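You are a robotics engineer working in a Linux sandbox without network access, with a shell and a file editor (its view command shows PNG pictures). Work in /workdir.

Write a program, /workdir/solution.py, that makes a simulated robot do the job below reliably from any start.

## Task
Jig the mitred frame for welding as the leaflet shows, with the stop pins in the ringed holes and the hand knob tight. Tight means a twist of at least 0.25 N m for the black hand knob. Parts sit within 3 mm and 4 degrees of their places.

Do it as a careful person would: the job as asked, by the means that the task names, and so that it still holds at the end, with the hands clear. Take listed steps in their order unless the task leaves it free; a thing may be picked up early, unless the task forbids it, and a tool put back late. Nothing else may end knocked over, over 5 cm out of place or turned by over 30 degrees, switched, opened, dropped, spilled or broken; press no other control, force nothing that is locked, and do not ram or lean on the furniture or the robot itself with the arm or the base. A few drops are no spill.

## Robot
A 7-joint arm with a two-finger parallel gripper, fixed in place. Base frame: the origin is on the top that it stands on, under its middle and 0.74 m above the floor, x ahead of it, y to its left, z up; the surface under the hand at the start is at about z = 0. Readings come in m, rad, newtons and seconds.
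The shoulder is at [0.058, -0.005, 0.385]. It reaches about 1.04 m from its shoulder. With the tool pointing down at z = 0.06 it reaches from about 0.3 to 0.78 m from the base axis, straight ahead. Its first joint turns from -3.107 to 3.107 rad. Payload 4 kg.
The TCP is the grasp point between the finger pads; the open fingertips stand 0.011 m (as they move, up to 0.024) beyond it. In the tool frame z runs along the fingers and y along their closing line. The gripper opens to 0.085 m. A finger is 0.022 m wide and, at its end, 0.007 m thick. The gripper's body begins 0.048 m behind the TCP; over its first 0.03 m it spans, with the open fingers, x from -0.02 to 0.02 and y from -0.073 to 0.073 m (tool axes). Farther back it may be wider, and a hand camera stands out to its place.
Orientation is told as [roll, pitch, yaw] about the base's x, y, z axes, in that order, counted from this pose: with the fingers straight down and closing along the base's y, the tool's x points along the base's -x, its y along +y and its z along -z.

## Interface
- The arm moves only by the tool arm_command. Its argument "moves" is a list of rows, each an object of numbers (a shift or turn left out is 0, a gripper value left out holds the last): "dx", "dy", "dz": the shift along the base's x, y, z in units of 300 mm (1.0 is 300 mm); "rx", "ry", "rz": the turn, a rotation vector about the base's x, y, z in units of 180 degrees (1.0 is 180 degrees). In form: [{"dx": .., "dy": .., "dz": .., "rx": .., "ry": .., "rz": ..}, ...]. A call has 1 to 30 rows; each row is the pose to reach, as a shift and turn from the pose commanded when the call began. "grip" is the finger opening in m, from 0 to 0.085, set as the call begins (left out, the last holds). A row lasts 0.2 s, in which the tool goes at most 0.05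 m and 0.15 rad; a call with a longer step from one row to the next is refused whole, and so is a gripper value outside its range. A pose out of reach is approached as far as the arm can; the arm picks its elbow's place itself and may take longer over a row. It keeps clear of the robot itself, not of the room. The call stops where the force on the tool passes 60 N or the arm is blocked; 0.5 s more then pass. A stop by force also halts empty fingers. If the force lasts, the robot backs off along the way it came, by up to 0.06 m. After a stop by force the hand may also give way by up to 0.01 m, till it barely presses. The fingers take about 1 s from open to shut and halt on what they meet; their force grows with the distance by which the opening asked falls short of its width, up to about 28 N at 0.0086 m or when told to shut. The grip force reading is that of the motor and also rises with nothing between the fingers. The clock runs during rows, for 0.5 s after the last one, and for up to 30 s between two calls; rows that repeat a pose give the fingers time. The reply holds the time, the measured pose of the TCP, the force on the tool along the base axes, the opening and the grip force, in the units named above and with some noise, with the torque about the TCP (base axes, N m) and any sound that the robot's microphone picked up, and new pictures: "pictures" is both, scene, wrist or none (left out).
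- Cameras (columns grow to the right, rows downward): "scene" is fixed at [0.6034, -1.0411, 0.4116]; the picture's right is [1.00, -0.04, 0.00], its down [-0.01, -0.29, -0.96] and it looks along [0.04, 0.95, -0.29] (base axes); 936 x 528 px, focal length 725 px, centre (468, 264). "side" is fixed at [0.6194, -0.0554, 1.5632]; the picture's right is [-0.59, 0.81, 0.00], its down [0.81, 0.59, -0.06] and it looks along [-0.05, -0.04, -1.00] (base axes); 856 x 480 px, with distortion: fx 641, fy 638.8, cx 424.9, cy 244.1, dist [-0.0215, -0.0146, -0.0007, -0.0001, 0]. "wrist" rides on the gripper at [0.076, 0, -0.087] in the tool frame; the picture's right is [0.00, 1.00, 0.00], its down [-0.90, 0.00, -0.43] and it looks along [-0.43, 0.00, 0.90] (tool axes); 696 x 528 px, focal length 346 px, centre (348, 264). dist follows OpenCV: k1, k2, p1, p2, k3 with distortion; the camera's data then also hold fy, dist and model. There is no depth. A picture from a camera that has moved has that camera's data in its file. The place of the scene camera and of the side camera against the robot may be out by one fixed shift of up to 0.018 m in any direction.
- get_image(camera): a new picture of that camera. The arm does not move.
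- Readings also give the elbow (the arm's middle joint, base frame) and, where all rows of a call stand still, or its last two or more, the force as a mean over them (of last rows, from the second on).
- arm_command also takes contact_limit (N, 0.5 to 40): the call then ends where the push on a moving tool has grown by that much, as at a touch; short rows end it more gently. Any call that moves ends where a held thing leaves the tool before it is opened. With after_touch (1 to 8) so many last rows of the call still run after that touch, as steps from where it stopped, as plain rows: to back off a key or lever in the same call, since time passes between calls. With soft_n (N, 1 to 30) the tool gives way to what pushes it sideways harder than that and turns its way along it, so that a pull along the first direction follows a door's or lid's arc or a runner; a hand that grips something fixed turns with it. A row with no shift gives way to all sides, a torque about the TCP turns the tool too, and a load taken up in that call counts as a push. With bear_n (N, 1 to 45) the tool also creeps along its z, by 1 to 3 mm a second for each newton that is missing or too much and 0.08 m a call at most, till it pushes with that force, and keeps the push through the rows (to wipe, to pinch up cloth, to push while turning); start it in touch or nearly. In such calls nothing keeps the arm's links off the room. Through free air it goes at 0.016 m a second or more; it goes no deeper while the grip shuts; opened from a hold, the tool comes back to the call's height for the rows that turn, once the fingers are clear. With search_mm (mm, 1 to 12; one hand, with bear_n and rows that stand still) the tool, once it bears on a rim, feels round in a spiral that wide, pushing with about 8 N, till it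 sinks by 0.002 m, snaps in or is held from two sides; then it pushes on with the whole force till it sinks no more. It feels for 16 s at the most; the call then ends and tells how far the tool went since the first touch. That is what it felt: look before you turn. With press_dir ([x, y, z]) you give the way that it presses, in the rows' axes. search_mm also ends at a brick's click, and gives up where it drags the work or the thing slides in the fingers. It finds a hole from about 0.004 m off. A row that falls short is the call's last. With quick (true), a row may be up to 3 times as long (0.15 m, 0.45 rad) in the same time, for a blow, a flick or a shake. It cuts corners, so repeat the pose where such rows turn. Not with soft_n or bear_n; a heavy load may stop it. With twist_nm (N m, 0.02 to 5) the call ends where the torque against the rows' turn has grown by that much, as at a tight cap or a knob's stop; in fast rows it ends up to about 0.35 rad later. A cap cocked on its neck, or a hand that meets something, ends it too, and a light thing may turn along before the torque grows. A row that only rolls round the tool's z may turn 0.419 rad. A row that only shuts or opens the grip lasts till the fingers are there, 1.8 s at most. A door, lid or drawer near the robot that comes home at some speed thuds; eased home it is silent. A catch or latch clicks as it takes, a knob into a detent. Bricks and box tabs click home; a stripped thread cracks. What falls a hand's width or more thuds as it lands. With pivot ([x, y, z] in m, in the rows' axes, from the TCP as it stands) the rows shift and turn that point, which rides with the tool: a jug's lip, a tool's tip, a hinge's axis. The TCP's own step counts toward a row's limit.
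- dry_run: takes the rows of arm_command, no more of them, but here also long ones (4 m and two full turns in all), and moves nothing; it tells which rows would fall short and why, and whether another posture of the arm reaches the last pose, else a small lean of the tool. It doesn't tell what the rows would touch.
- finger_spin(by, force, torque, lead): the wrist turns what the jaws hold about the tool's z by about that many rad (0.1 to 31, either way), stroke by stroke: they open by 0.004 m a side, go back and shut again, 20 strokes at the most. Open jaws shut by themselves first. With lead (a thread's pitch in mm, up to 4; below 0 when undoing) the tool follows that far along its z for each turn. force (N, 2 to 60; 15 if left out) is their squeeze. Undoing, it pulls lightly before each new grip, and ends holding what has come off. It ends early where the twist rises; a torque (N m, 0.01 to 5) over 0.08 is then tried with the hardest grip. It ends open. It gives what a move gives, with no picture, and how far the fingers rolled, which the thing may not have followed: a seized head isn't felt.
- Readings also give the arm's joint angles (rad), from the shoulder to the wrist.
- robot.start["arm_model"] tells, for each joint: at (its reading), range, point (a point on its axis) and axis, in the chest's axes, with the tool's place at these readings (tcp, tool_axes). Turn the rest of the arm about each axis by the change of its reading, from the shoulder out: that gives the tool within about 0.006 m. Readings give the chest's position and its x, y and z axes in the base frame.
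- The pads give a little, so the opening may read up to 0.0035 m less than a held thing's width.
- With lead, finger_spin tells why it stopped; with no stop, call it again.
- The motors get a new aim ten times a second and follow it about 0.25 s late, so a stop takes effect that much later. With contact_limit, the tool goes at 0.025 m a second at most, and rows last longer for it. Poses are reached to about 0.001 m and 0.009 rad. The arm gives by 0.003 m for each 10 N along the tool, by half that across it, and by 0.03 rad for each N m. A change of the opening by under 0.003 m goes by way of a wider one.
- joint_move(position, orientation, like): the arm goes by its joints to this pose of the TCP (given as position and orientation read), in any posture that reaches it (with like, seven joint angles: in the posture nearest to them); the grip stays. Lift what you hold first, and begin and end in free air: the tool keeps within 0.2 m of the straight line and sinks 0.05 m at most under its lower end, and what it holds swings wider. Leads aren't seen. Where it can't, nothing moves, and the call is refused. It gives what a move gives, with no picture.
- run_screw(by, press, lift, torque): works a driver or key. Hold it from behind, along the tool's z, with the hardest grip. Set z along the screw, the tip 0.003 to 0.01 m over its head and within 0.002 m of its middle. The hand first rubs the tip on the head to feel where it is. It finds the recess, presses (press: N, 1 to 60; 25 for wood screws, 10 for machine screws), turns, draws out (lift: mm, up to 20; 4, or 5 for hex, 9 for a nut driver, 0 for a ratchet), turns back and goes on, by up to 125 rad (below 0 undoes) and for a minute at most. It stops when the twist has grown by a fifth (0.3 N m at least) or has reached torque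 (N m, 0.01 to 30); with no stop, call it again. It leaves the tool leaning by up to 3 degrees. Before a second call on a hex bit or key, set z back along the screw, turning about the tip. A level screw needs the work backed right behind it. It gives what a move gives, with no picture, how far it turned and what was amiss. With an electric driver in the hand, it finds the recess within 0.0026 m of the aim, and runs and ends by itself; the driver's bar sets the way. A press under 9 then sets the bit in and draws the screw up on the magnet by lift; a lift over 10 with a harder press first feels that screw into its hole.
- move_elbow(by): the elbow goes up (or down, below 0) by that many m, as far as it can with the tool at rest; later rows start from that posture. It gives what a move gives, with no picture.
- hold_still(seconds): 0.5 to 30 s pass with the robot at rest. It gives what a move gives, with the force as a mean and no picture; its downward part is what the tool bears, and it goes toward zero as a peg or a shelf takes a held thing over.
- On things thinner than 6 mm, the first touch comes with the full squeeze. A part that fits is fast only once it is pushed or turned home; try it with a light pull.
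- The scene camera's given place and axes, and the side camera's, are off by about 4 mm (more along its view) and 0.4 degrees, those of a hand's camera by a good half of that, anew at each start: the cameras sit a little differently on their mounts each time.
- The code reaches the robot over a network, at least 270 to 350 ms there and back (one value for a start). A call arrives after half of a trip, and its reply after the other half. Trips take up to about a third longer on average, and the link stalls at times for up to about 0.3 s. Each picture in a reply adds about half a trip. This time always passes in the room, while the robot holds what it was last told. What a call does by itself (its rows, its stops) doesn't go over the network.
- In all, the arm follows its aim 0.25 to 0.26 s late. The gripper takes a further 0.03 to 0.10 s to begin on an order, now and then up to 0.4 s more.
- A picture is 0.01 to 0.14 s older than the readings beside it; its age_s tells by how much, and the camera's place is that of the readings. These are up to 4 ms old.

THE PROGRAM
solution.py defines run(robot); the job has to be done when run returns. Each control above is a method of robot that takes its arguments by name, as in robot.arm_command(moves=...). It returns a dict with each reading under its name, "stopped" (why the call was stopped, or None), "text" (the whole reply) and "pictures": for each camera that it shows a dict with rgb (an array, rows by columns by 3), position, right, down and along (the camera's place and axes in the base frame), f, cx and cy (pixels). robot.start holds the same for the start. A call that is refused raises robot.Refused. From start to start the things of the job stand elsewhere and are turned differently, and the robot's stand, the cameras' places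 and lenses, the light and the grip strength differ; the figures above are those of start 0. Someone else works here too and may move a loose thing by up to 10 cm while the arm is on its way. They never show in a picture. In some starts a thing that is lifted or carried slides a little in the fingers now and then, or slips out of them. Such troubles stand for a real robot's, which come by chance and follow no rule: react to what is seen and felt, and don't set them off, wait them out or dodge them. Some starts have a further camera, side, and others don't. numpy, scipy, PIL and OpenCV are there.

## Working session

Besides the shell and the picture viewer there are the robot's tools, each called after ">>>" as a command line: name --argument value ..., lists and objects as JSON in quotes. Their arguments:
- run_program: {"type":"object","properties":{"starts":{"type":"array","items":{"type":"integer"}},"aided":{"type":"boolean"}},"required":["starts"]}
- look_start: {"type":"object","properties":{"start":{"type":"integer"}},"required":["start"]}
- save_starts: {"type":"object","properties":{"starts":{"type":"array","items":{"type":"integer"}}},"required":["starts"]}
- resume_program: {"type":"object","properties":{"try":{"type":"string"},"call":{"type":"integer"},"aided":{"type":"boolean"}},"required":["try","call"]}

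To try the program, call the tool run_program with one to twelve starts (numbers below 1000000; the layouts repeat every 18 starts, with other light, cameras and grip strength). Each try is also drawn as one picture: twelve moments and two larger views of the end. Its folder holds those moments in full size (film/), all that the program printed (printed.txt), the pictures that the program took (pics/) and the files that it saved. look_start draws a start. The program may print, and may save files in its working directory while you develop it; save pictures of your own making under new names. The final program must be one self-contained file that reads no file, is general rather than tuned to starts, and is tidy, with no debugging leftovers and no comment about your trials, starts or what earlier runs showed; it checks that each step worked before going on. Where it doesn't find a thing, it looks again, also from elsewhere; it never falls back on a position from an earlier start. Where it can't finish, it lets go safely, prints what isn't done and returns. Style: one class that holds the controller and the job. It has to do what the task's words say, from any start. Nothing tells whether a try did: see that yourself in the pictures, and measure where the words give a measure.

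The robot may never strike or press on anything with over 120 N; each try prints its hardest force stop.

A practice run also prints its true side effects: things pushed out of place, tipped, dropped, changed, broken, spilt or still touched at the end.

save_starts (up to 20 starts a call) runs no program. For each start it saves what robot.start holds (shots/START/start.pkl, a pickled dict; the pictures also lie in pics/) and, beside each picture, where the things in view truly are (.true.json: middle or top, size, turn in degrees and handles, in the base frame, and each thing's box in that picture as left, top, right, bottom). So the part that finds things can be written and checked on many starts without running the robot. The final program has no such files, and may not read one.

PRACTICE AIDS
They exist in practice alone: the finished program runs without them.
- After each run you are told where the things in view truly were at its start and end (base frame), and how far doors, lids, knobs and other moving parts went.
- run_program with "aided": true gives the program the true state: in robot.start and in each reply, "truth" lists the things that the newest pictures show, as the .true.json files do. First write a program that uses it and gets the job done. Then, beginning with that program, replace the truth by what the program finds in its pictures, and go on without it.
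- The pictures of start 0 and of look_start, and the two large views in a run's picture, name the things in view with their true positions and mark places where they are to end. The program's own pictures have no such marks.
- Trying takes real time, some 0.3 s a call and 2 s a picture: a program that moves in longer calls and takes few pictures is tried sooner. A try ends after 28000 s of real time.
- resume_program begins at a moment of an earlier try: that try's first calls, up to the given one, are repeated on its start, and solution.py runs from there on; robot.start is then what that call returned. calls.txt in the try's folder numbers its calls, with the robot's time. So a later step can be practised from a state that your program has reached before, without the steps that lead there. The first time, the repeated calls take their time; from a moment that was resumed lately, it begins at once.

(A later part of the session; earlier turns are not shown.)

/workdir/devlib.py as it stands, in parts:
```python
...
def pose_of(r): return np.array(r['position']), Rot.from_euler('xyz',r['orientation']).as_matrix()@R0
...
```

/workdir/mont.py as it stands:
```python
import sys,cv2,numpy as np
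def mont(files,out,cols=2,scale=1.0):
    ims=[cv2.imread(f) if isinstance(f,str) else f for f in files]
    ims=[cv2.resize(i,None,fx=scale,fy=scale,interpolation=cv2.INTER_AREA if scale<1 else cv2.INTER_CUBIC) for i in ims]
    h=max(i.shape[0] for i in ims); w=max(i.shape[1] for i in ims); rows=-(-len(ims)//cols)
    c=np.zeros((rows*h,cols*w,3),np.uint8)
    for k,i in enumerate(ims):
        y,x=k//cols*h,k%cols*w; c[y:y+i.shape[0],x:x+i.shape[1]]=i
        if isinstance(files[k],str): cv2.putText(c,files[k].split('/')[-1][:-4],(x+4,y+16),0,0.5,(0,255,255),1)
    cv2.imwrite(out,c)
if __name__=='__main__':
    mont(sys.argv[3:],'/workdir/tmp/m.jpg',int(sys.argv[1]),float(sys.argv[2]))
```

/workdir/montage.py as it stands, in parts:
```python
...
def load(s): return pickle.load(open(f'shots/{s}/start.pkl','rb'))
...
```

>>> run_program --starts '[18,19,20,21,22,23,24,25,26]' --aided true

```text
start 18: the program crashed; ended at 37 s after 19 calls; force stops 0; side effects: none; picture: runs/010_start18/film.png
truly, at the start (base frame, m): stop pin middle [0.236, 0.169, 0.012], turned 139.0 degrees; stop pin middle [0.392, 0.352, 0.03], turned -159.0 degrees; stop pin middle [0.177, 0.33, 0.03], turned -170.0 degrees; stop pin middle [0.388, 0.209, 0.03], turned 148.0 degrees; stop pin middle [0.333, 0.316, 0.03], turned -22.0 degrees; stop pin middle [0.295, 0.138, 0.03], turned -113.0 degrees; long mitred tube middle [0.695, -0.294, 0.013], turned 50.0 degrees; long mitred tube middle [0.874, -0.342, 0.013], turned 67.0 degrees; short mitred tube middle [0.433, -0.244, 0.013], turned 11.0 degrees; short mitred tube middle [0.788, -0.042, 0.013], turned -123.0 degrees; red clamp bridge middle [0.152, 0.195, 0.017], turned -50.0 degrees; black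 hand knob middle [0.248, 0.07, 0.014], turned -15.0 degrees; fixture leaflet middle [0.627, 0.174, 0.133], turned -43.0 degrees
truly, at the end (base frame, m): stop pin middle [0.236, 0.169, 0.012], turned 139.0 degrees; stop pin middle [0.392, 0.352, 0.03], turned -159.0 degrees; stop pin middle [0.177, 0.33, 0.03], turned -170.0 degrees; stop pin middle [0.388, 0.209, 0.03], turned 148.0 degrees; stop pin middle [0.333, 0.316, 0.03], turned -22.0 degrees; stop pin middle [0.295, 0.138, 0.03], turned -113.0 degrees; long mitred tube middle [0.695, -0.294, 0.013], turned 50.0 degrees; long mitred tube middle [0.874, -0.342, 0.013], turned 67.0 degrees; short mitred tube middle [0.433, -0.244, 0.013], turned 11.0 degrees; short mitred tube middle [0.788, -0.042, 0.013], turned -123.0 degrees; red clamp bridge middle [0.152, 0.195, 0.017], turned -50.0 degrees; black hand knob middle [0.248, 0.07, 0.014], turned -15.0 degrees
Traceback (most recent call last):
  File "solution.py", line 19, in run
    finally: robot.save(); print('real',round(time.time()-t0),robot.items[-1][2]['time_s'])
                                                              ~~~~~~~~~~~~~~~~~~^^^^^^^^^^
KeyError: 'time_s'

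start 19: the program crashed; ended at 37 s after 19 calls; force stops 0; side effects: none; picture: runs/010_start19/film.png
truly, at the start (base frame, m): stop pin middle [0.483, 0.255, 0.03], turned 179.0 degrees; stop pin middle [0.391, 0.373, 0.03], turned 59.0 degrees; stop pin middle [0.126, 0.312, 0.03], turned 117.0 degrees; stop pin middle [0.555, 0.101, 0.03], turned 160.0 degrees; stop pin middle [0.295, -0.109, 0.03], turned -41.0 degrees; stop pin middle [0.389, 0.21, 0.03], turned -105.0 degrees; long mitred tube middle [0.693, -0.278, 0.013], turned 47.0 degrees; long mitred tube middle [0.835, -0.267, 0.013], turned 56.0 degrees; short mitred tube middle [0.606, -0.16, 0.013], turned 55.0 degrees; short mitred tube middle [0.723, -0.155, 0.013], turned 56.0 degrees; red clamp bridge middle [0.156, 0.198, 0.017], turned -45.0 degrees; black hand knob middle [0.388, -0.143, 0.014], turned -51.0 degrees; fixture leaflet middle [0.732, 0.135, 0.133], turned -43.0 degrees
truly, at the end (base frame, m): stop pin middle [0.483, 0.255, 0.03], turned 179.0 degrees; stop pin middle [0.391, 0.373, 0.03], turned 59.0 degrees; stop pin middle [0.126, 0.312, 0.03], turned 117.0 degrees; stop pin middle [0.555, 0.101, 0.03], turned 160.0 degrees; stop pin middle [0.295, -0.109, 0.03], turned -41.0 degrees; stop pin middle [0.389, 0.21, 0.03], turned -105.0 degrees; long mitred tube middle [0.693, -0.278, 0.013], turned 47.0 degrees; long mitred tube middle [0.835, -0.267, 0.013], turned 56.0 degrees; short mitred tube middle [0.606, -0.16, 0.013], turned 55.0 degrees; short mitred tube middle [0.723, -0.155, 0.013], turned 56.0 degrees; red clamp bridge middle [0.156, 0.198, 0.017], turned -45.0 degrees; black hand knob middle [0.388, -0.143, 0.014], turned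 -51.0 degrees; marker pen middle [0.375, 0.573, 0.009], turned -60.0 degrees
Traceback (most recent call last):
  File "solution.py", line 19, in run
    finally: robot.save(); print('real',round(time.time()-t0),robot.items[-1][2]['time_s'])
                                                              ~~~~~~~~~~~~~~~~~~^^^^^^^^^^
KeyError: 'time_s'

start 20: the program crashed; ended at 36 s after 19 calls; force stops 0; side effects: none; picture: runs/010_start20/film.png
truly, at the start (base frame, m): stop pin middle [0.351, 0.181, 0.031], turned -34.0 degrees; stop pin middle [0.336, 0.304, 0.03], turned -32.0 degrees; stop pin middle [0.244, 0.081, 0.03], turned 51.0 degrees; stop pin middle [0.513, 0.158, 0.03], turned 132.0 degrees; stop pin middle [0.186, 0.337, 0.03], turned 43.0 degrees; stop pin middle [0.277, 0.398, 0.03], turned -72.0 degrees; long mitred tube middle [0.712, -0.259, 0.013], turned 45.0 degrees; long mitred tube middle [0.864, -0.297, 0.013], turned 6.0 degrees; short mitred tube middle [0.599, 0.073, 0.013], turned -45.0 degrees; short mitred tube middle [0.623, -0.212, 0.013], turned -121.0 degrees; red clamp bridge middle [0.155, 0.198, 0.017], turned -45.0 degrees; black hand knob middle [0.375, -0.139, 0.014], turned 21.0 degrees
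truly, at the end (base frame, m): stop pin middle [0.351, 0.181, 0.031], turned -34.0 degrees; stop pin middle [0.336, 0.304, 0.03], turned -32.0 degrees; stop pin middle [0.244, 0.081, 0.03], turned 51.0 degrees; stop pin middle [0.513, 0.158, 0.03], turned 132.0 degrees; stop pin middle [0.186, 0.337, 0.03], turned 43.0 degrees; stop pin middle [0.277, 0.398, 0.03], turned -72.0 degrees; long mitred tube middle [0.712, -0.259, 0.013], turned 45.0 degrees; long mitred tube middle [0.864, -0.297, 0.013], turned 6.0 degrees; short mitred tube middle [0.599, 0.073, 0.013], turned -45.0 degrees; short mitred tube middle [0.623, -0.212, 0.013], turned -121.0 degrees; red clamp bridge middle [0.155, 0.198, 0.017], turned -45.0 degrees; black hand knob middle [0.375, -0.139, 0.014], turned 21.0 degrees
Traceback (most recent call last):
  File "solution.py", line 19, in run
    finally: robot.save(); print('real',round(time.time()-t0),robot.items[-1][2]['time_s'])
                                                              ~~~~~~~~~~~~~~~~~~^^^^^^^^^^
KeyError: 'time_s'

start 21: the program crashed; ended at 35 s after 19 calls; force stops 0; side effects: none; picture: runs/010_start21/film.png
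truly, at the start (base frame, m): stop pin middle [0.351, 0.302, 0.03], turned 64.0 degrees; stop pin middle [0.308, 0.335, 0.03], turned 111.0 degrees; stop pin middle [0.398, 0.452, 0.03], turned 68.0 degrees; stop pin middle [0.309, 0.478, 0.03], turned 57.0 degrees; stop pin middle [0.44, 0.288, 0.03], turned 178.0 degrees; stop pin middle [0.342, 0.403, 0.03], turned 63.0 degrees; long mitred tube middle [0.705, -0.033, 0.013], turned -129.0 degrees; long mitred tube middle [0.838, -0.131, 0.013], turned -169.0 degrees; short mitred tube middle [0.421, -0.177, 0.013], turned -154.0 degrees; short mitred tube middle [0.566, -0.3, 0.013], turned 153.0 degrees; red clamp bridge middle [0.085, 0.269, 0.017], turned -45.0 degrees; black hand knob middle [0.186, 0.471, 0.014], turned 174.0 degrees; fixture leaflet middle [0.626, 0.306, 0.133], turned -47.0 degrees; marker pen middle [0.304, 0.644, 0.009], turned -60.0 degrees
truly, at the end (base frame, m): stop pin middle [0.351, 0.302, 0.03], turned 64.0 degrees; stop pin middle [0.308, 0.335, 0.03], turned 111.0 degrees; stop pin middle [0.398, 0.452, 0.03], turned 68.0 degrees; stop pin middle [0.309, 0.478, 0.03], turned 57.0 degrees; stop pin middle [0.44, 0.288, 0.03], turned 178.0 degrees; stop pin middle [0.342, 0.403, 0.03], turned 63.0 degrees; long mitred tube middle [0.705, -0.033, 0.013], turned -129.0 degrees; long mitred tube middle [0.838, -0.131, 0.013], turned -169.0 degrees; short mitred tube middle [0.421, -0.177, 0.013], turned -154.0 degrees; short mitred tube middle [0.566, -0.3, 0.013], turned 153.0 degrees; red clamp bridge middle [0.085, 0.269, 0.017], turned -45.0 degrees; black hand knob middle [0.186, 0.471, 0.014], turned 174.0 degrees; marker pen middle [0.304, 0.644, 0.009], turned -60.0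 degrees
Traceback (most recent call last):
  File "solution.py", line 19, in run
    finally: robot.save(); print('real',round(time.time()-t0),robot.items[-1][2]['time_s'])
                                                              ~~~~~~~~~~~~~~~~~~^^^^^^^^^^
KeyError: 'time_s'

start 22: the program crashed; ended at 36 s after 19 calls; force stops 0; side effects: none; picture: runs/010_start22/film.png
truly, at the start (base frame, m): stop pin middle [0.565, 0.502, 0.03], turned -23.0 degrees; stop pin middle [0.354, 0.729, 0.03], turned -151.0 degrees; stop pin middle [0.491, 0.234, 0.03], turned -106.0 degrees; stop pin middle [0.228, 0.469, 0.03], turned -19.0 degrees; stop pin middle [0.28, 0.486, 0.03], turned -144.0 degrees; stop pin middle [0.474, 0.442, 0.03], turned 111.0 degrees; long mitred tube middle [0.305, -0.08, 0.013], turned -3.0 degrees; long mitred tube middle [0.205, -0.21, 0.013], turned 157.0 degrees; short mitred tube middle [0.256, 0.072, 0.013], turned 164.0 degrees; short mitred tube middle [0.369, -0.013, 0.013], turned 1.0 degrees; red clamp bridge middle [0.25, 0.63, 0.017], turned -90.0 degrees; black hand knob middle [0.122, 0.365, 0.014], turned 144.0 degrees; fixture leaflet middle [0.642, 0.231, 0.133], turned -92.0 degrees
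truly, at the end (base frame, m): stop pin middle [0.565, 0.502, 0.03], turned -23.0 degrees; stop pin middle [0.354, 0.729, 0.03], turned -151.0 degrees; stop pin middle [0.491, 0.234, 0.03], turned -106.0 degrees; stop pin middle [0.228, 0.469, 0.03], turned -19.0 degrees; stop pin middle [0.28, 0.486, 0.03], turned -144.0 degrees; stop pin middle [0.474, 0.442, 0.03], turned 111.0 degrees; long mitred tube middle [0.305, -0.08, 0.013], turned -3.0 degrees; long mitred tube middle [0.205, -0.21, 0.013], turned 157.0 degrees; short mitred tube middle [0.256, 0.072, 0.013], turned 164.0 degrees; short mitred tube middle [0.369, -0.013, 0.013], turned 1.0 degrees; red clamp bridge middle [0.25, 0.63, 0.017], turned -90.0 degrees; black hand knob middle [0.122, 0.365, 0.014], turned 144.0 degrees
Traceback (most recent call last):
  File "solution.py", line 19, in run
    finally: robot.save(); print('real',round(time.time()-t0),robot.items[-1][2]['time_s'])
                                                              ~~~~~~~~~~~~~~~~~~^^^^^^^^^^
KeyError: 'time_s'

start 23: the program crashed; ended at 37 s after 19 calls; force stops 0; side effects: none; picture: runs/010_start23/film.png
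truly, at the start (base frame, m): stop pin middle [0.25, 0.398, 0.03], turned 121.0 degrees; stop pin middle [0.124, 0.251, 0.03], turned 153.0 degrees; stop pin middle [0.284, 0.472, 0.03], turned 170.0 degrees; stop pin middle [0.152, 0.506, 0.03], turned 158.0 degrees; stop pin middle [0.175, 0.204, 0.013], turned 142.0 degrees; stop pin middle [0.32, 0.372, 0.03], turned -35.0 degrees; long mitred tube middle [0.644, -0.115, 0.013], turned 43.0 degrees; long mitred tube middle [0.692, -0.272, 0.013], turned 68.0 degrees; short mitred tube middle [0.506, -0.03, 0.013], turned 45.0 degrees; short mitred tube middle [0.485, -0.138, 0.013], turned 57.0 degrees; red clamp bridge middle [0.014, 0.269, 0.017], turned -45.0 degrees; black hand knob middle [0.006, 0.374, 0.014], turned 87.0 degrees; fixture leaflet middle [0.594, 0.23, 0.133], turned -40.0 degrees
truly, at the end (base frame, m): stop pin middle [0.25, 0.398, 0.03], turned 121.0 degrees; stop pin middle [0.124, 0.251, 0.03], turned 153.0 degrees; stop pin middle [0.284, 0.472, 0.03], turned 170.0 degrees; stop pin middle [0.152, 0.506, 0.03], turned 158.0 degrees; stop pin middle [0.175, 0.204, 0.013], turned 142.0 degrees; stop pin middle [0.32, 0.372, 0.03], turned -35.0 degrees; long mitred tube middle [0.644, -0.115, 0.013], turned 43.0 degrees; long mitred tube middle [0.692, -0.272, 0.013], turned 68.0 degrees; short mitred tube middle [0.506, -0.03, 0.013], turned 45.0 degrees; short mitred tube middle [0.485, -0.138, 0.013], turned 57.0 degrees; red clamp bridge middle [0.014, 0.269, 0.017], turned -45.0 degrees; black hand knob middle [0.006, 0.374, 0.014], turned 87.0 degrees; marker pen middle [0.233, 0.644, 0.009], turned -60.0 degrees
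Traceback (most recent call last):
  File "solution.py", line 19, in run
    finally: robot.save(); print('real',round(time.time()-t0),robot.items[-1][2]['time_s'])
                                                              ~~~~~~~~~~~~~~~~~~^^^^^^^^^^
KeyError: 'time_s'

start 24: the program crashed; ended at 37 s after 19 calls; force stops 0; side effects: none; picture: runs/010_start24/film.png
truly, at the start (base frame, m): stop pin middle [0.344, 0.324, 0.03], turned -120.0 degrees; stop pin middle [0.377, 0.366, 0.03], turned 69.0 degrees; stop pin middle [0.057, 0.366, 0.03], turned -174.0 degrees; stop pin middle [0.209, 0.228, 0.03], turned -6.0 degrees; stop pin middle [0.105, 0.402, 0.013], turned 47.0 degrees; stop pin middle [0.151, 0.484, 0.03], turned -19.0 degrees; long mitred tube middle [0.669, -0.15, 0.013], turned 48.0 degrees; long mitred tube middle [0.687, -0.289, 0.013], turned 40.0 degrees; short mitred tube middle [0.543, -0.038, 0.013], turned 44.0 degrees; short mitred tube middle [0.558, -0.144, 0.013], turned 52.0 degrees; red clamp bridge middle [0.085, 0.269, 0.017], turned -45.0 degrees; black hand knob middle [0.303, -0.045, 0.014], turned 72.0 degrees; fixture leaflet middle [0.613, 0.221, 0.133], turned -45.0 degrees
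truly, at the end (base frame, m): stop pin middle [0.344, 0.324, 0.03], turned -120.0 degrees; stop pin middle [0.377, 0.366, 0.03], turned 69.0 degrees; stop pin middle [0.057, 0.366, 0.03], turned -174.0 degrees; stop pin middle [0.209, 0.228, 0.03], turned -6.0 degrees; stop pin middle [0.105, 0.402, 0.013], turned 47.0 degrees; stop pin middle [0.151, 0.484, 0.03], turned -19.0 degrees; long mitred tube middle [0.669, -0.15, 0.013], turned 48.0 degrees; long mitred tube middle [0.687, -0.289, 0.013], turned 40.0 degrees; short mitred tube middle [0.543, -0.038, 0.013], turned 44.0 degrees; short mitred tube middle [0.558, -0.144, 0.013], turned 52.0 degrees; red clamp bridge middle [0.085, 0.269, 0.017], turned -45.0 degrees; black hand knob middle [0.303, -0.045, 0.014], turned 72.0 degrees; marker pen middle [0.304, 0.644, 0.009], turned -60.0 degrees
Traceback (most recent call last):
  File "solution.py", line 19, in run
    finally: robot.save(); print('real',round(time.time()-t0),robot.items[-1][2]['time_s'])
                                                              ~~~~~~~~~~~~~~~~~~^^^^^^^^^^
KeyError: 'time_s'

start 25: the program crashed; ended at 34 s after 19 calls; force stops 0; side effects: none; picture: runs/010_start25/film.png
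truly, at the start (base frame, m): stop pin middle [0.304, 0.169, 0.012], turned -4.0 degrees; stop pin middle [0.348, 0.122, 0.03], turned 54.0 degrees; stop pin middle [0.429, -0.126, 0.03], turned -88.0 degrees; stop pin middle [0.441, -0.009, 0.03], turned -165.0 degrees; stop pin middle [0.422, -0.216, 0.03], turned 138.0 degrees; stop pin middle [0.48, 0.067, 0.03], turned 130.0 degrees; long mitred tube middle [0.293, -0.63, 0.013], turned 1.0 degrees; long mitred tube middle [0.175, -0.726, 0.013], turned -17.0 degrees; short mitred tube middle [0.3, -0.473, 0.013], turned 14.0 degrees; short mitred tube middle [0.379, -0.583, 0.013], turned -179.0 degrees; red clamp bridge middle [0.2, 0.08, 0.017], turned -90.0 degrees; black hand knob middle [0.172, -0.062, 0.014], turned -37.0 degrees; fixture leaflet middle [0.571, -0.307, 0.133], turned -86.0 degrees
truly, at the end (base frame, m): stop pin middle [0.304, 0.169, 0.012], turned -4.0 degrees; stop pin middle [0.348, 0.122, 0.03], turned 54.0 degrees; stop pin middle [0.429, -0.126, 0.03], turned -88.0 degrees; stop pin middle [0.441, -0.009, 0.03], turned -165.0 degrees; stop pin middle [0.422, -0.216, 0.03], turned 138.0 degrees; stop pin middle [0.48, 0.067, 0.03], turned 130.0 degrees; long mitred tube middle [0.293, -0.63, 0.013], turned 1.0 degrees; long mitred tube middle [0.175, -0.726, 0.013], turned -17.0 degrees; short mitred tube middle [0.3, -0.473, 0.013], turned 14.0 degrees; short mitred tube middle [0.379, -0.583, 0.013], turned -179.0 degrees; red clamp bridge middle [0.2, 0.08, 0.017], turned -90.0 degrees; black hand knob middle [0.172, -0.062, 0.014], turned -37.0 degrees; fixture leaflet middle [0.571, -0.307, 0.133], turned -86.0 degrees
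Traceback (most recent call last):
  File "solution.py", line 19, in run
    finally: robot.save(); print('real',round(time.time()-t0),robot.items[-1][2]['time_s'])
                                                              ~~~~~~~~~~~~~~~~~~^^^^^^^^^^
KeyError: 'time_s'

start 26: the program crashed; ended at 35 s after 19 calls; force stops 0; side effects: none; picture: runs/010_start26/film.png
truly, at the start (base frame, m): stop pin middle [0.359, 0.369, 0.03], turned 136.0 degrees; stop pin middle [0.503, 0.411, 0.03], turned -157.0 degrees; stop pin middle [0.595, 0.554, 0.03], turned -175.0 degrees; stop pin middle [0.465, 0.287, 0.03], turned 168.0 degrees; stop pin middle [0.478, 0.482, 0.03], turned 147.0 degrees; stop pin middle [0.186, 0.315, 0.03], turned 46.0 degrees; long mitred tube middle [0.382, -0.174, 0.013], turned 2.0 degrees; long mitred tube middle [0.195, -0.272, 0.013], turned 179.0 degrees; short mitred tube middle [0.235, -0.041, 0.013], turned -26.0 degrees; short mitred tube middle [0.371, -0.123, 0.013], turned -3.0 degrees; red clamp bridge middle [0.25, 0.53, 0.017], turned -90.0 degrees; black hand knob middle [0.408, 0.644, 0.014], turned -48.0 degrees; fixture leaflet middle [0.638, 0.161, 0.133], turned -94.0 degrees
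truly, at the end (base frame, m): stop pin middle [0.359, 0.369, 0.03], turned 136.0 degrees; stop pin middle [0.503, 0.411, 0.03], turned -157.0 degrees; stop pin middle [0.595, 0.554, 0.03], turned -175.0 degrees; stop pin middle [0.465, 0.287, 0.03], turned 168.0 degrees; stop pin middle [0.478, 0.482, 0.03], turned 147.0 degrees; stop pin middle [0.186, 0.315, 0.03], turned 46.0 degrees; long mitred tube middle [0.382, -0.174, 0.013], turned 2.0 degrees; long mitred tube middle [0.195, -0.272, 0.013], turned 179.0 degrees; short mitred tube middle [0.235, -0.041, 0.013], turned -26.0 degrees; short mitred tube middle [0.371, -0.123, 0.013], turned -3.0 degrees; red clamp bridge middle [0.25, 0.53, 0.017], turned -90.0 degrees; black hand knob middle [0.408, 0.644, 0.014], turned -48.0 degrees
Traceback (most recent call last):
  File "solution.py", line 19, in run
    finally: robot.save(); print('real',round(time.time()-t0),robot.items[-1][2]['time_s'])
                                                              ~~~~~~~~~~~~~~~~~~^^^^^^^^^^
KeyError: 'time_s'
```

```bash
cd /workdir; python3 - <<'E'
import pickle,numpy as np
from mont import mont
L=pickle.load(open('runs/010_start18/log.pkl','rb'))
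print([ (n,list(r.keys())) for n,k,r in L if n=='get_image'][0])
r=[r for n,k,r in L if n=='get_image'][0]
print(r['text']); print(r['truth'] if 'truth' in r else None)
ims=[r['pictures']['wrist']['rgb'][...,::-1] for n,k,r in L if n=='get_image']
mont(ims,'tmp/m.jpg',3,0.9)
E
cat runs/010_start18/printed.txt | head
```

```text
('get_image', ['stopped', 'text', 'taken', 'truth', 'pictures'])
taken
[{'name': 'stop pin', 'centre': [0.236, 0.169, 0.012], 'size': [0.025, 0.025, 0.06], 'yaw': 139.0, 'tilt': 90, 'foot_top_z': [-0.005, 0.03]}, {'name': 'stop pin', 'centre': [0.392, 0.352, 0.03], 'size': [0.025, 0.025, 0.06], 'yaw': -159.0, 'tilt': 0, 'foot_top_z': [0.0, 0.06]}, {'name': 'stop pin', 'centre': [0.177, 0.33, 0.03], 'size': [0.025, 0.025, 0.06], 'yaw': -170.0, 'tilt': 0, 'foot_top_z': [0.0, 0.06]}, {'name': 'stop pin', 'centre': [0.388, 0.209, 0.03], 'size': [0.025, 0.025, 0.06], 'yaw': 148.0, 'tilt': 23, 'foot_top_z': [-0.003, 0.063]}, {'name': 'stop pin', 'centre': [0.333, 0.316, 0.03], 'size': [0.025, 0.025, 0.06], 'yaw': -22.0, 'tilt': 0, 'foot_top_z': [0.0, 0.06]}, {'name': 'stop pin', 'centre': [0.295, 0.138, 0.03], 'size': [0.025, 0.025, 0.06], 'yaw': -113.0, 'tilt': 0, 'foot_top_z': [0.0, 0.06]}, {'name': 'long mitred tube', 'centre': [0.695, -0.294, 0.013], 'size': [0.273, 0.025, 0.025], 'yaw': 50.0, 'tilt': 0, 'foot_top_z': [0.0, 0.025]}, {'name': 'long mitred tube', 'centre': [0.874, -0.342, 0.013], 'size': [0.273, 0.025, 0.025], 'yaw': 67.0, 'tilt': 0, 'foot_top_z': [0.0, 0.025]}, {'name': 'short mitred tube', 'centre': [0.433, -0.244, 0.013], 'size': [0.173, 0.025, 0.025], 'yaw': 11.0, 'tilt': 0, 'foot_top_z': [0.0, 0.025]}, {'name': 'short mitred tube', 'centre': [0.788, -0.042, 0.013], 'size': [0.173, 0.025, 0.025], 'yaw': -123.0, 'tilt': 0, 'foot_top_z':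 [0.0, 0.025]}, {'name': 'red clamp bridge', 'centre': [0.152, 0.195, 0.017], 'size': [0.168, 0.03, 0.01], 'yaw': -50.0, 'tilt': 0, 'foot_top_z': [0.012, 0.022]}, {'name': 'black hand knob', 'centre': [0.248, 0.07, 0.014], 'size': [0.041, 0.043, 0.028], 'yaw': -15.0, 'tilt': 0, 'foot_top_z': [0.0, 0.028]}]
Traceback (most recent call last):
  File "solution.py", line 19, in run
    finally: robot.save(); print('real',round(time.time()-t0),robot.items[-1][2]['time_s'])
                                                              ~~~~~~~~~~~~~~~~~~^^^^^^^^^^
KeyError: 'time_s'
```

View /workdir/tmp/m.jpg

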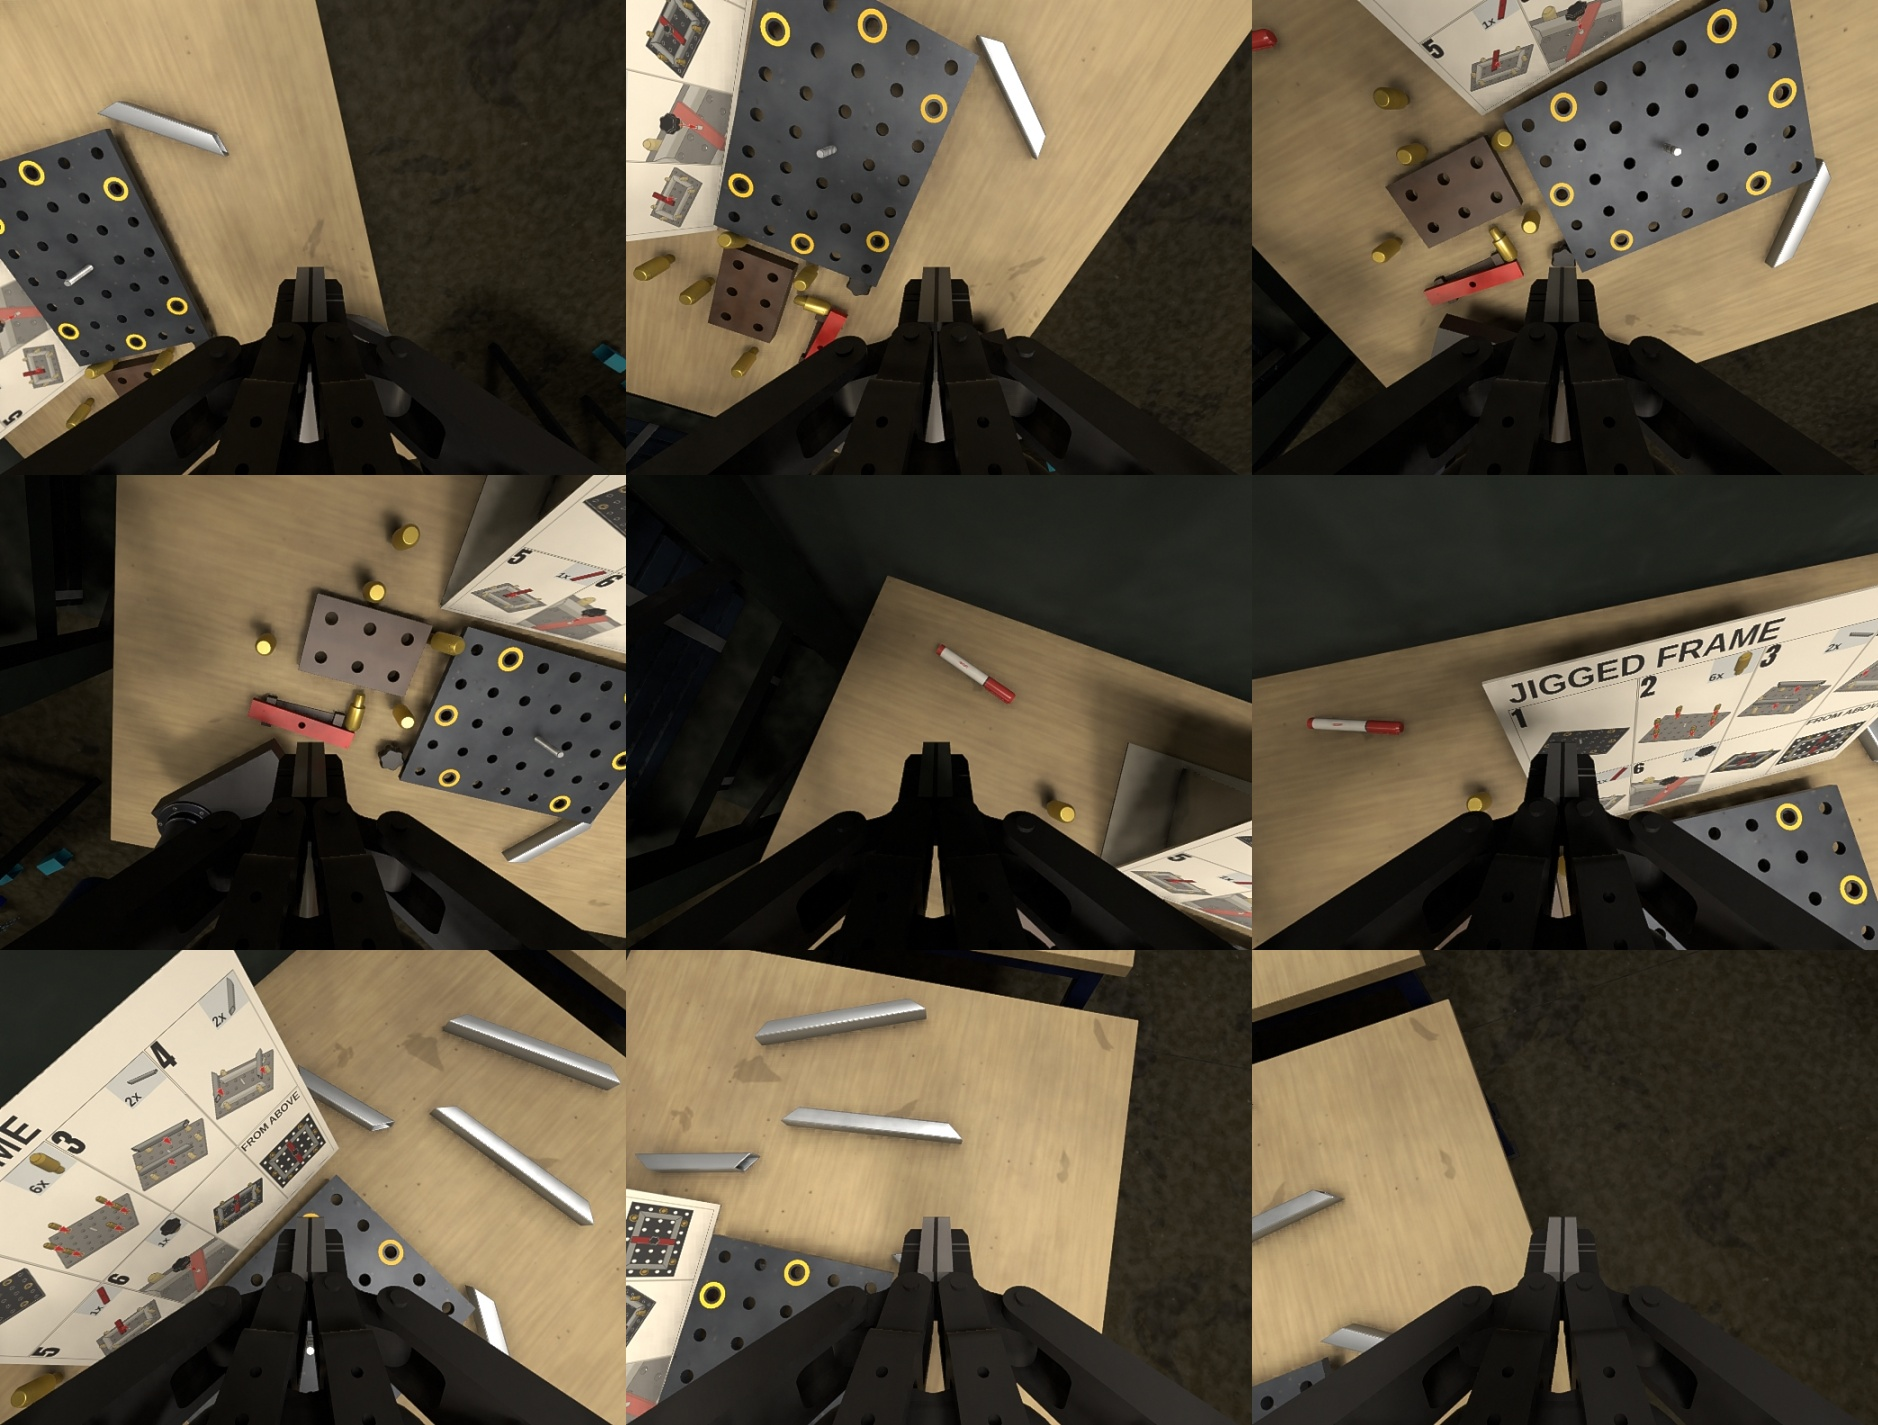

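```bash
cd /workdir; python3 - <<'E'
import pickle,numpy as np
from mont import mont
ims=[]
for s in range(18,27):
    L=pickle.load(open(f'runs/010_start{s}/log.pkl','rb'))
    P=[r['pictures']['wrist'] for n,k,r in L if n=='get_image']
    P=[p for p in P[:4]]
    p=max(P,key=lambda p:p['position'][1]) if s!=25 else sorted(P,key=lambda p:p['position'][1])[1]
    ims.append(p['rgb'][:420,:,::-1])
mont(ims,'tmp/m.jpg',3,0.9)
E
```

```text
(no output)
```

View /workdir/tmp/m.jpg

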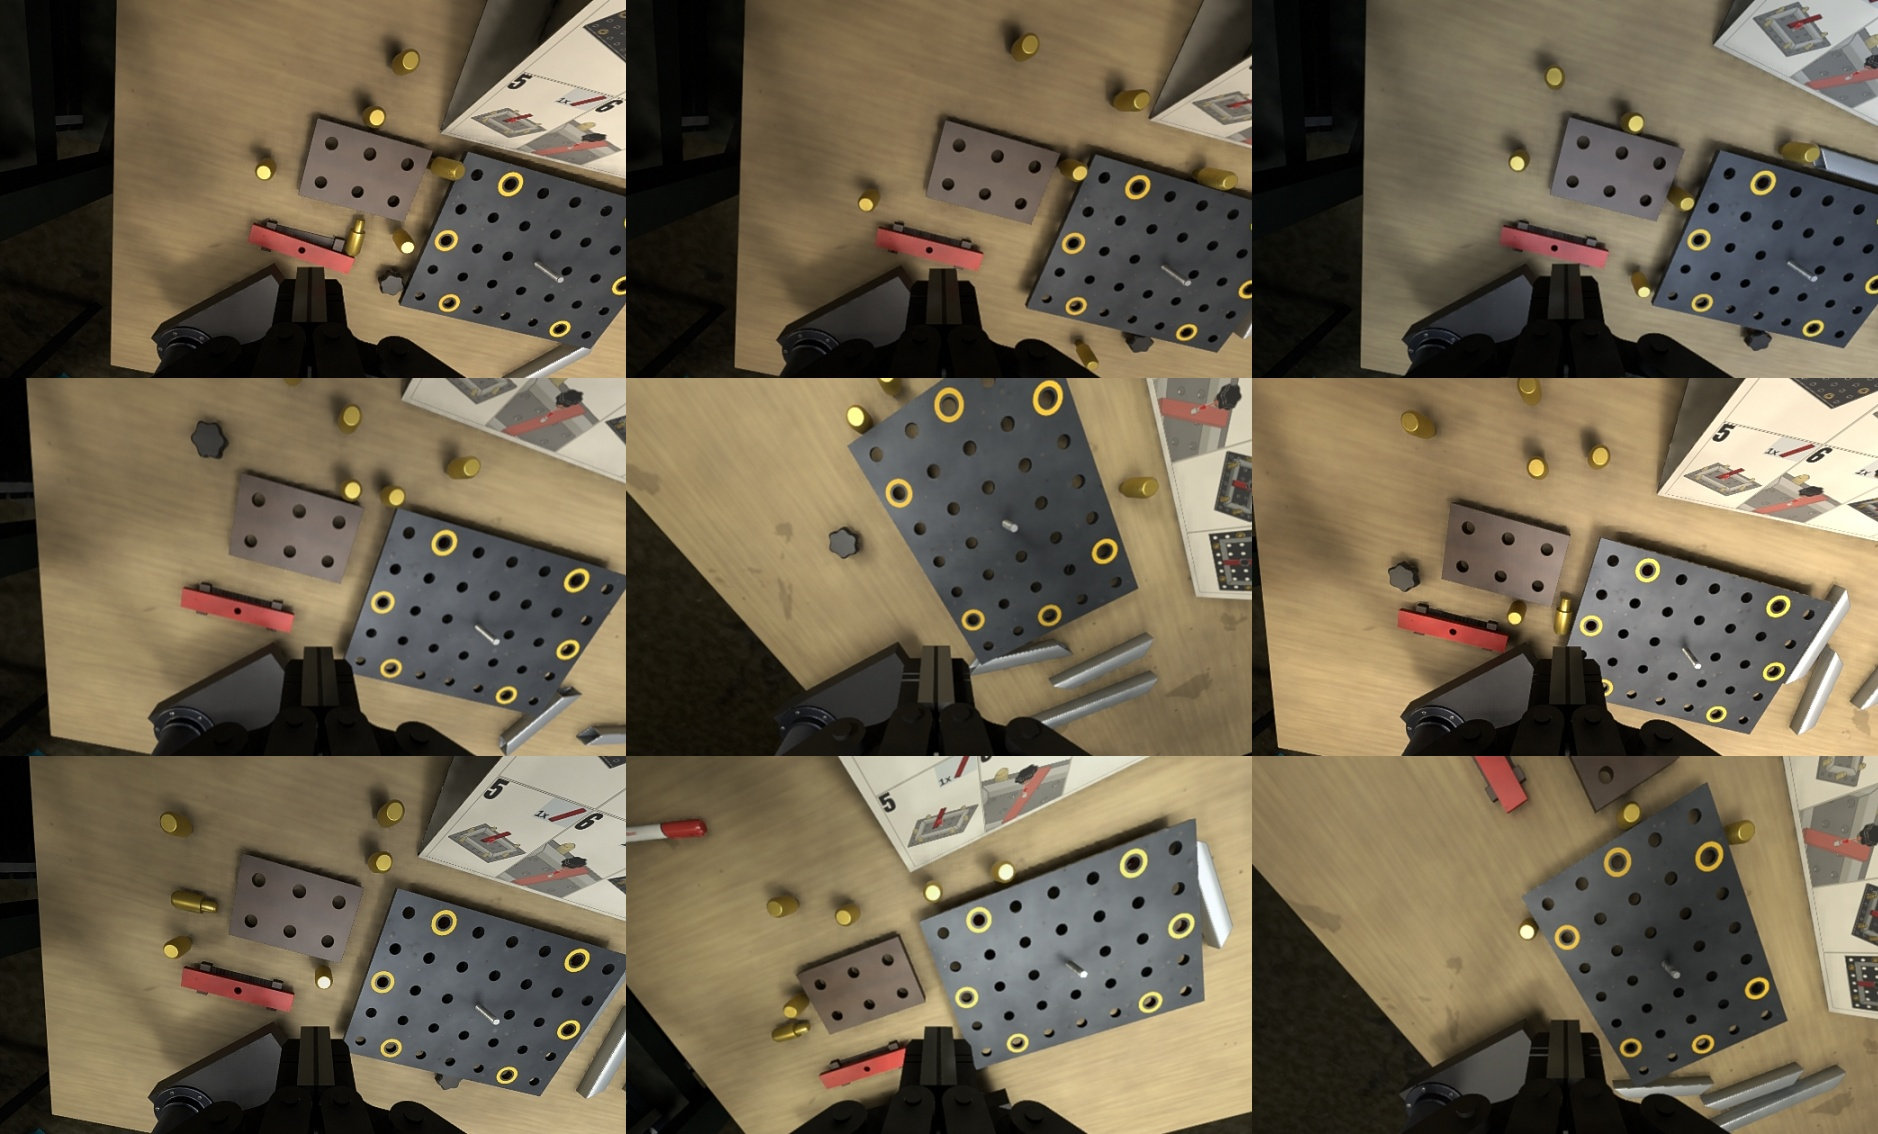

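```bash
cd /workdir; cat > tmp/c1.py <<'E'
import sys; sys.path.insert(0,'/workdir')
from devlib import *
np.set_printoptions(suppress=True,linewidth=200,precision=2)
for s in (18,19,20,21):
    L=pickle.load(open(f'runs/010_start{s}/log.pkl','rb'))
    A=[];b=[];rv=[]
    prev=None
    for n,k,r in L:
        if 'position' in r: prev=r
        if 'wrist' in r.get('pictures',{}):
            p,R=pose_of(prev); c=r['pictures']['wrist']; C=np.c_[c['right'],c['down'],c['along']]
            rv.append(Rot.from_matrix(R.T@C@CAMR.T).as_rotvec()*1000)
            A.append(np.c_[np.eye(3),C@CAMR.T]); b.append(c['position']-p)
    x,*_=np.linalg.lstsq(np.vstack(A),np.concatenate(b),rcond=None)
    print(s,x*1000,np.std(np.vstack(A)@x-np.concatenate(b))*1000); print(np.array(rv).T)
E
python3 tmp/c1.py
cat > tmp/c2.py <<'E'
import sys; sys.path.insert(0,'/workdir')
from devlib import *
from mont import mont
ims=[]
for s,i in ((18,3),(20,None),(25,None),(22,None)):
    L=pickle.load(open(f'runs/010_start{s}/log.pkl','rb'))
    P=[r['pictures']['wrist'] for n,k,r in L if n=='get_image'][:4]
    p=sorted(P,key=lambda p:p['position'][1])[-1 if s!=25 else 1]
    im=cv2.GaussianBlur(p['rgb'].astype(np.float32),(0,0),0.7)[:380]+6
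    l=np.log(im); u=l[...,0]-l[...,1]; v=l[...,2]-l[...,1]
    m=(u>0.03)&(u<0.4)&(v<-0.12)&(v>-0.6)&(im[...,1]>50)
    t=np.median(l[m],0); print(s,np.exp(t)-6)
    d=l-t; u=d[...,0]-d[...,1]; v=d[...,2]-d[...,1]
    f=lambda a,k: cv2.applyColorMap(np.clip(128+a*k,0,255).astype(np.uint8),cv2.COLORMAP_TURBO)
    ims+=[p['rgb'][:380,:,::-1],f(u,400),f(v,220)]
mont(ims,'tmp/m.jpg',3,0.8)
E
python3 tmp/c2.py
```

```text
18 [ -0.12  -0.93  -0.1   75.84  -0.13 -86.65] 0.2295873421931155
[[ 0.68  0.25  0.54 -1.43  0.67 -1.03 -1.3  -5.95 -3.82  0.05]
 [ 0.85  2.02  2.85  2.21  2.37  0.17  2.2   2.8   3.28  3.37]
 [-0.22  0.47  2.93  1.51  0.68 -0.21 -1.53  7.42  0.14  0.66]]
19 [ -0.42  -0.9    0.17  75.68  -0.11 -86.4 ] 0.2395949503848442
[[ 1.07 -0.8  -1.72 -2.07  1.75  0.81 -0.76 -0.1  -2.43  0.15]
 [ 0.31  0.43  3.12  2.77  2.68  2.73  5.12  2.77  1.84 -0.2 ]
 [ 0.18  0.42 -3.17 -1.    0.16 -0.25 -0.81  0.64  1.32 -0.17]]
20 [ -0.54  -0.05  -0.66  75.81   0.1  -87.39] 0.2295818903462853
[[ 0.72  0.12  0.34 -0.3   1.43  0.46 -1.69 -0.97 -2.69 -1.74]
 [ 0.67  1.43  1.24  1.49  1.14  1.41  2.37  0.85  1.43  2.13]
 [-0.83  0.67  1.73  0.73  0.92  0.82 -0.04 -0.83 -0.15 -0.48]]
21 [ -0.95  -0.    -0.06  75.89   0.09 -86.63] 0.21096413940764333
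[[-0.    1.33 -0.69  2.29 -3.48 -1.27 -0.2  -0.42  2.49 -1.13]
 [ 3.76  1.35 -0.36 -0.3   0.02  0.43  0.51  0.03 -1.3   0.6 ]
 [-0.47 -0.86 -1.45  1.57 -1.63 -1.78 -0.67  1.29  1.82  0.7 ]]
18 [138.02376  115.700455  82.6902  ]
20 [125.253494 115.556046  93.606575]
25 [149.03319 132.78052  95.31937]
22 [160.10536 140.47064 100.28173]
```

View /workdir/tmp/m.jpg

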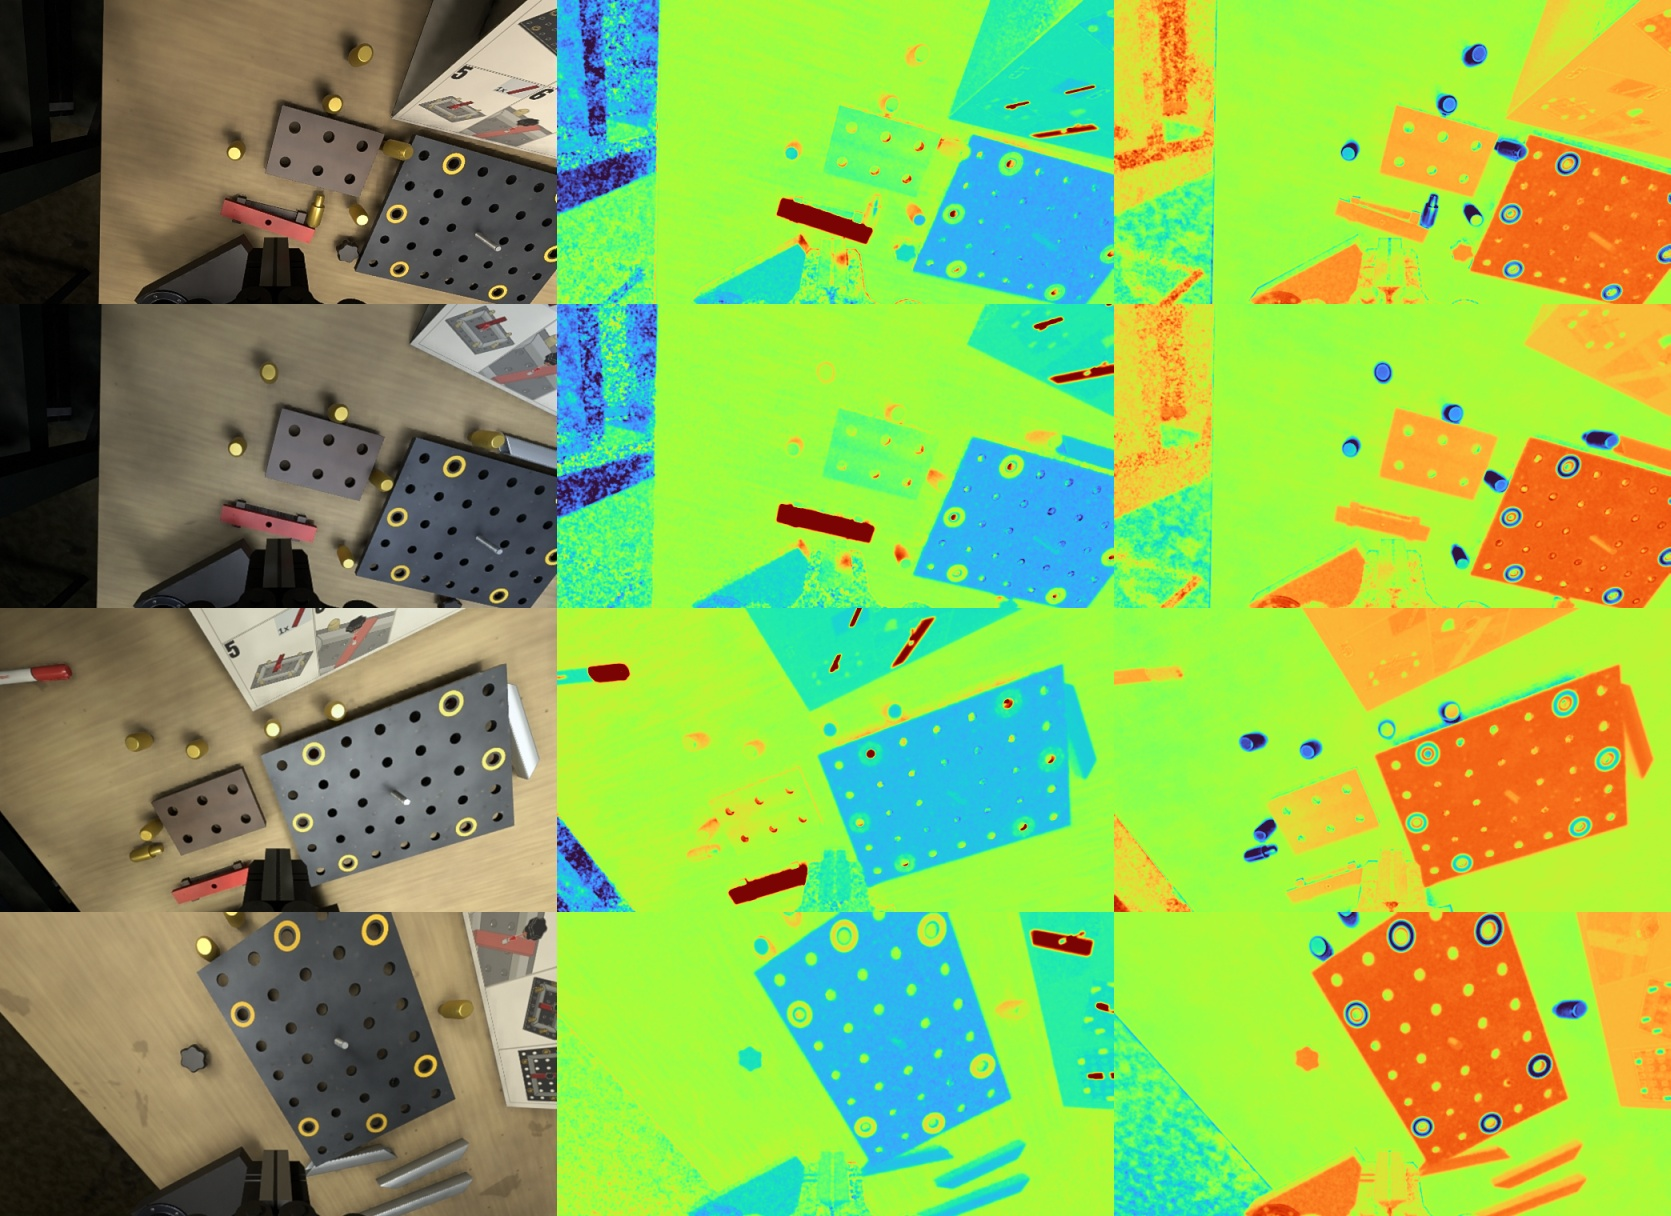

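```bash
cd /workdir; cat > tmp/c3.py <<'E'
import sys; sys.path.insert(0,'/workdir')
from devlib import *
from mont import mont
ims=[]
for run in ('007','008'):
    L=pickle.load(open(f'runs/{run}_start1/log.pkl','rb'))
    for i,(n,k,r) in enumerate(L):
        if 'wrist' in r.get('pictures',{}):
            im=r['pictures']['wrist']['rgb'][:440,:,::-1].copy(); cv2.putText(im,f'{run}:{i}',(5,30),0,1,(0,255,0),2); ims.append(im)
print(len(ims))
mont(ims,'tmp/m.jpg',6,0.42)
E
python3 tmp/c3.py
```

```text
30
```

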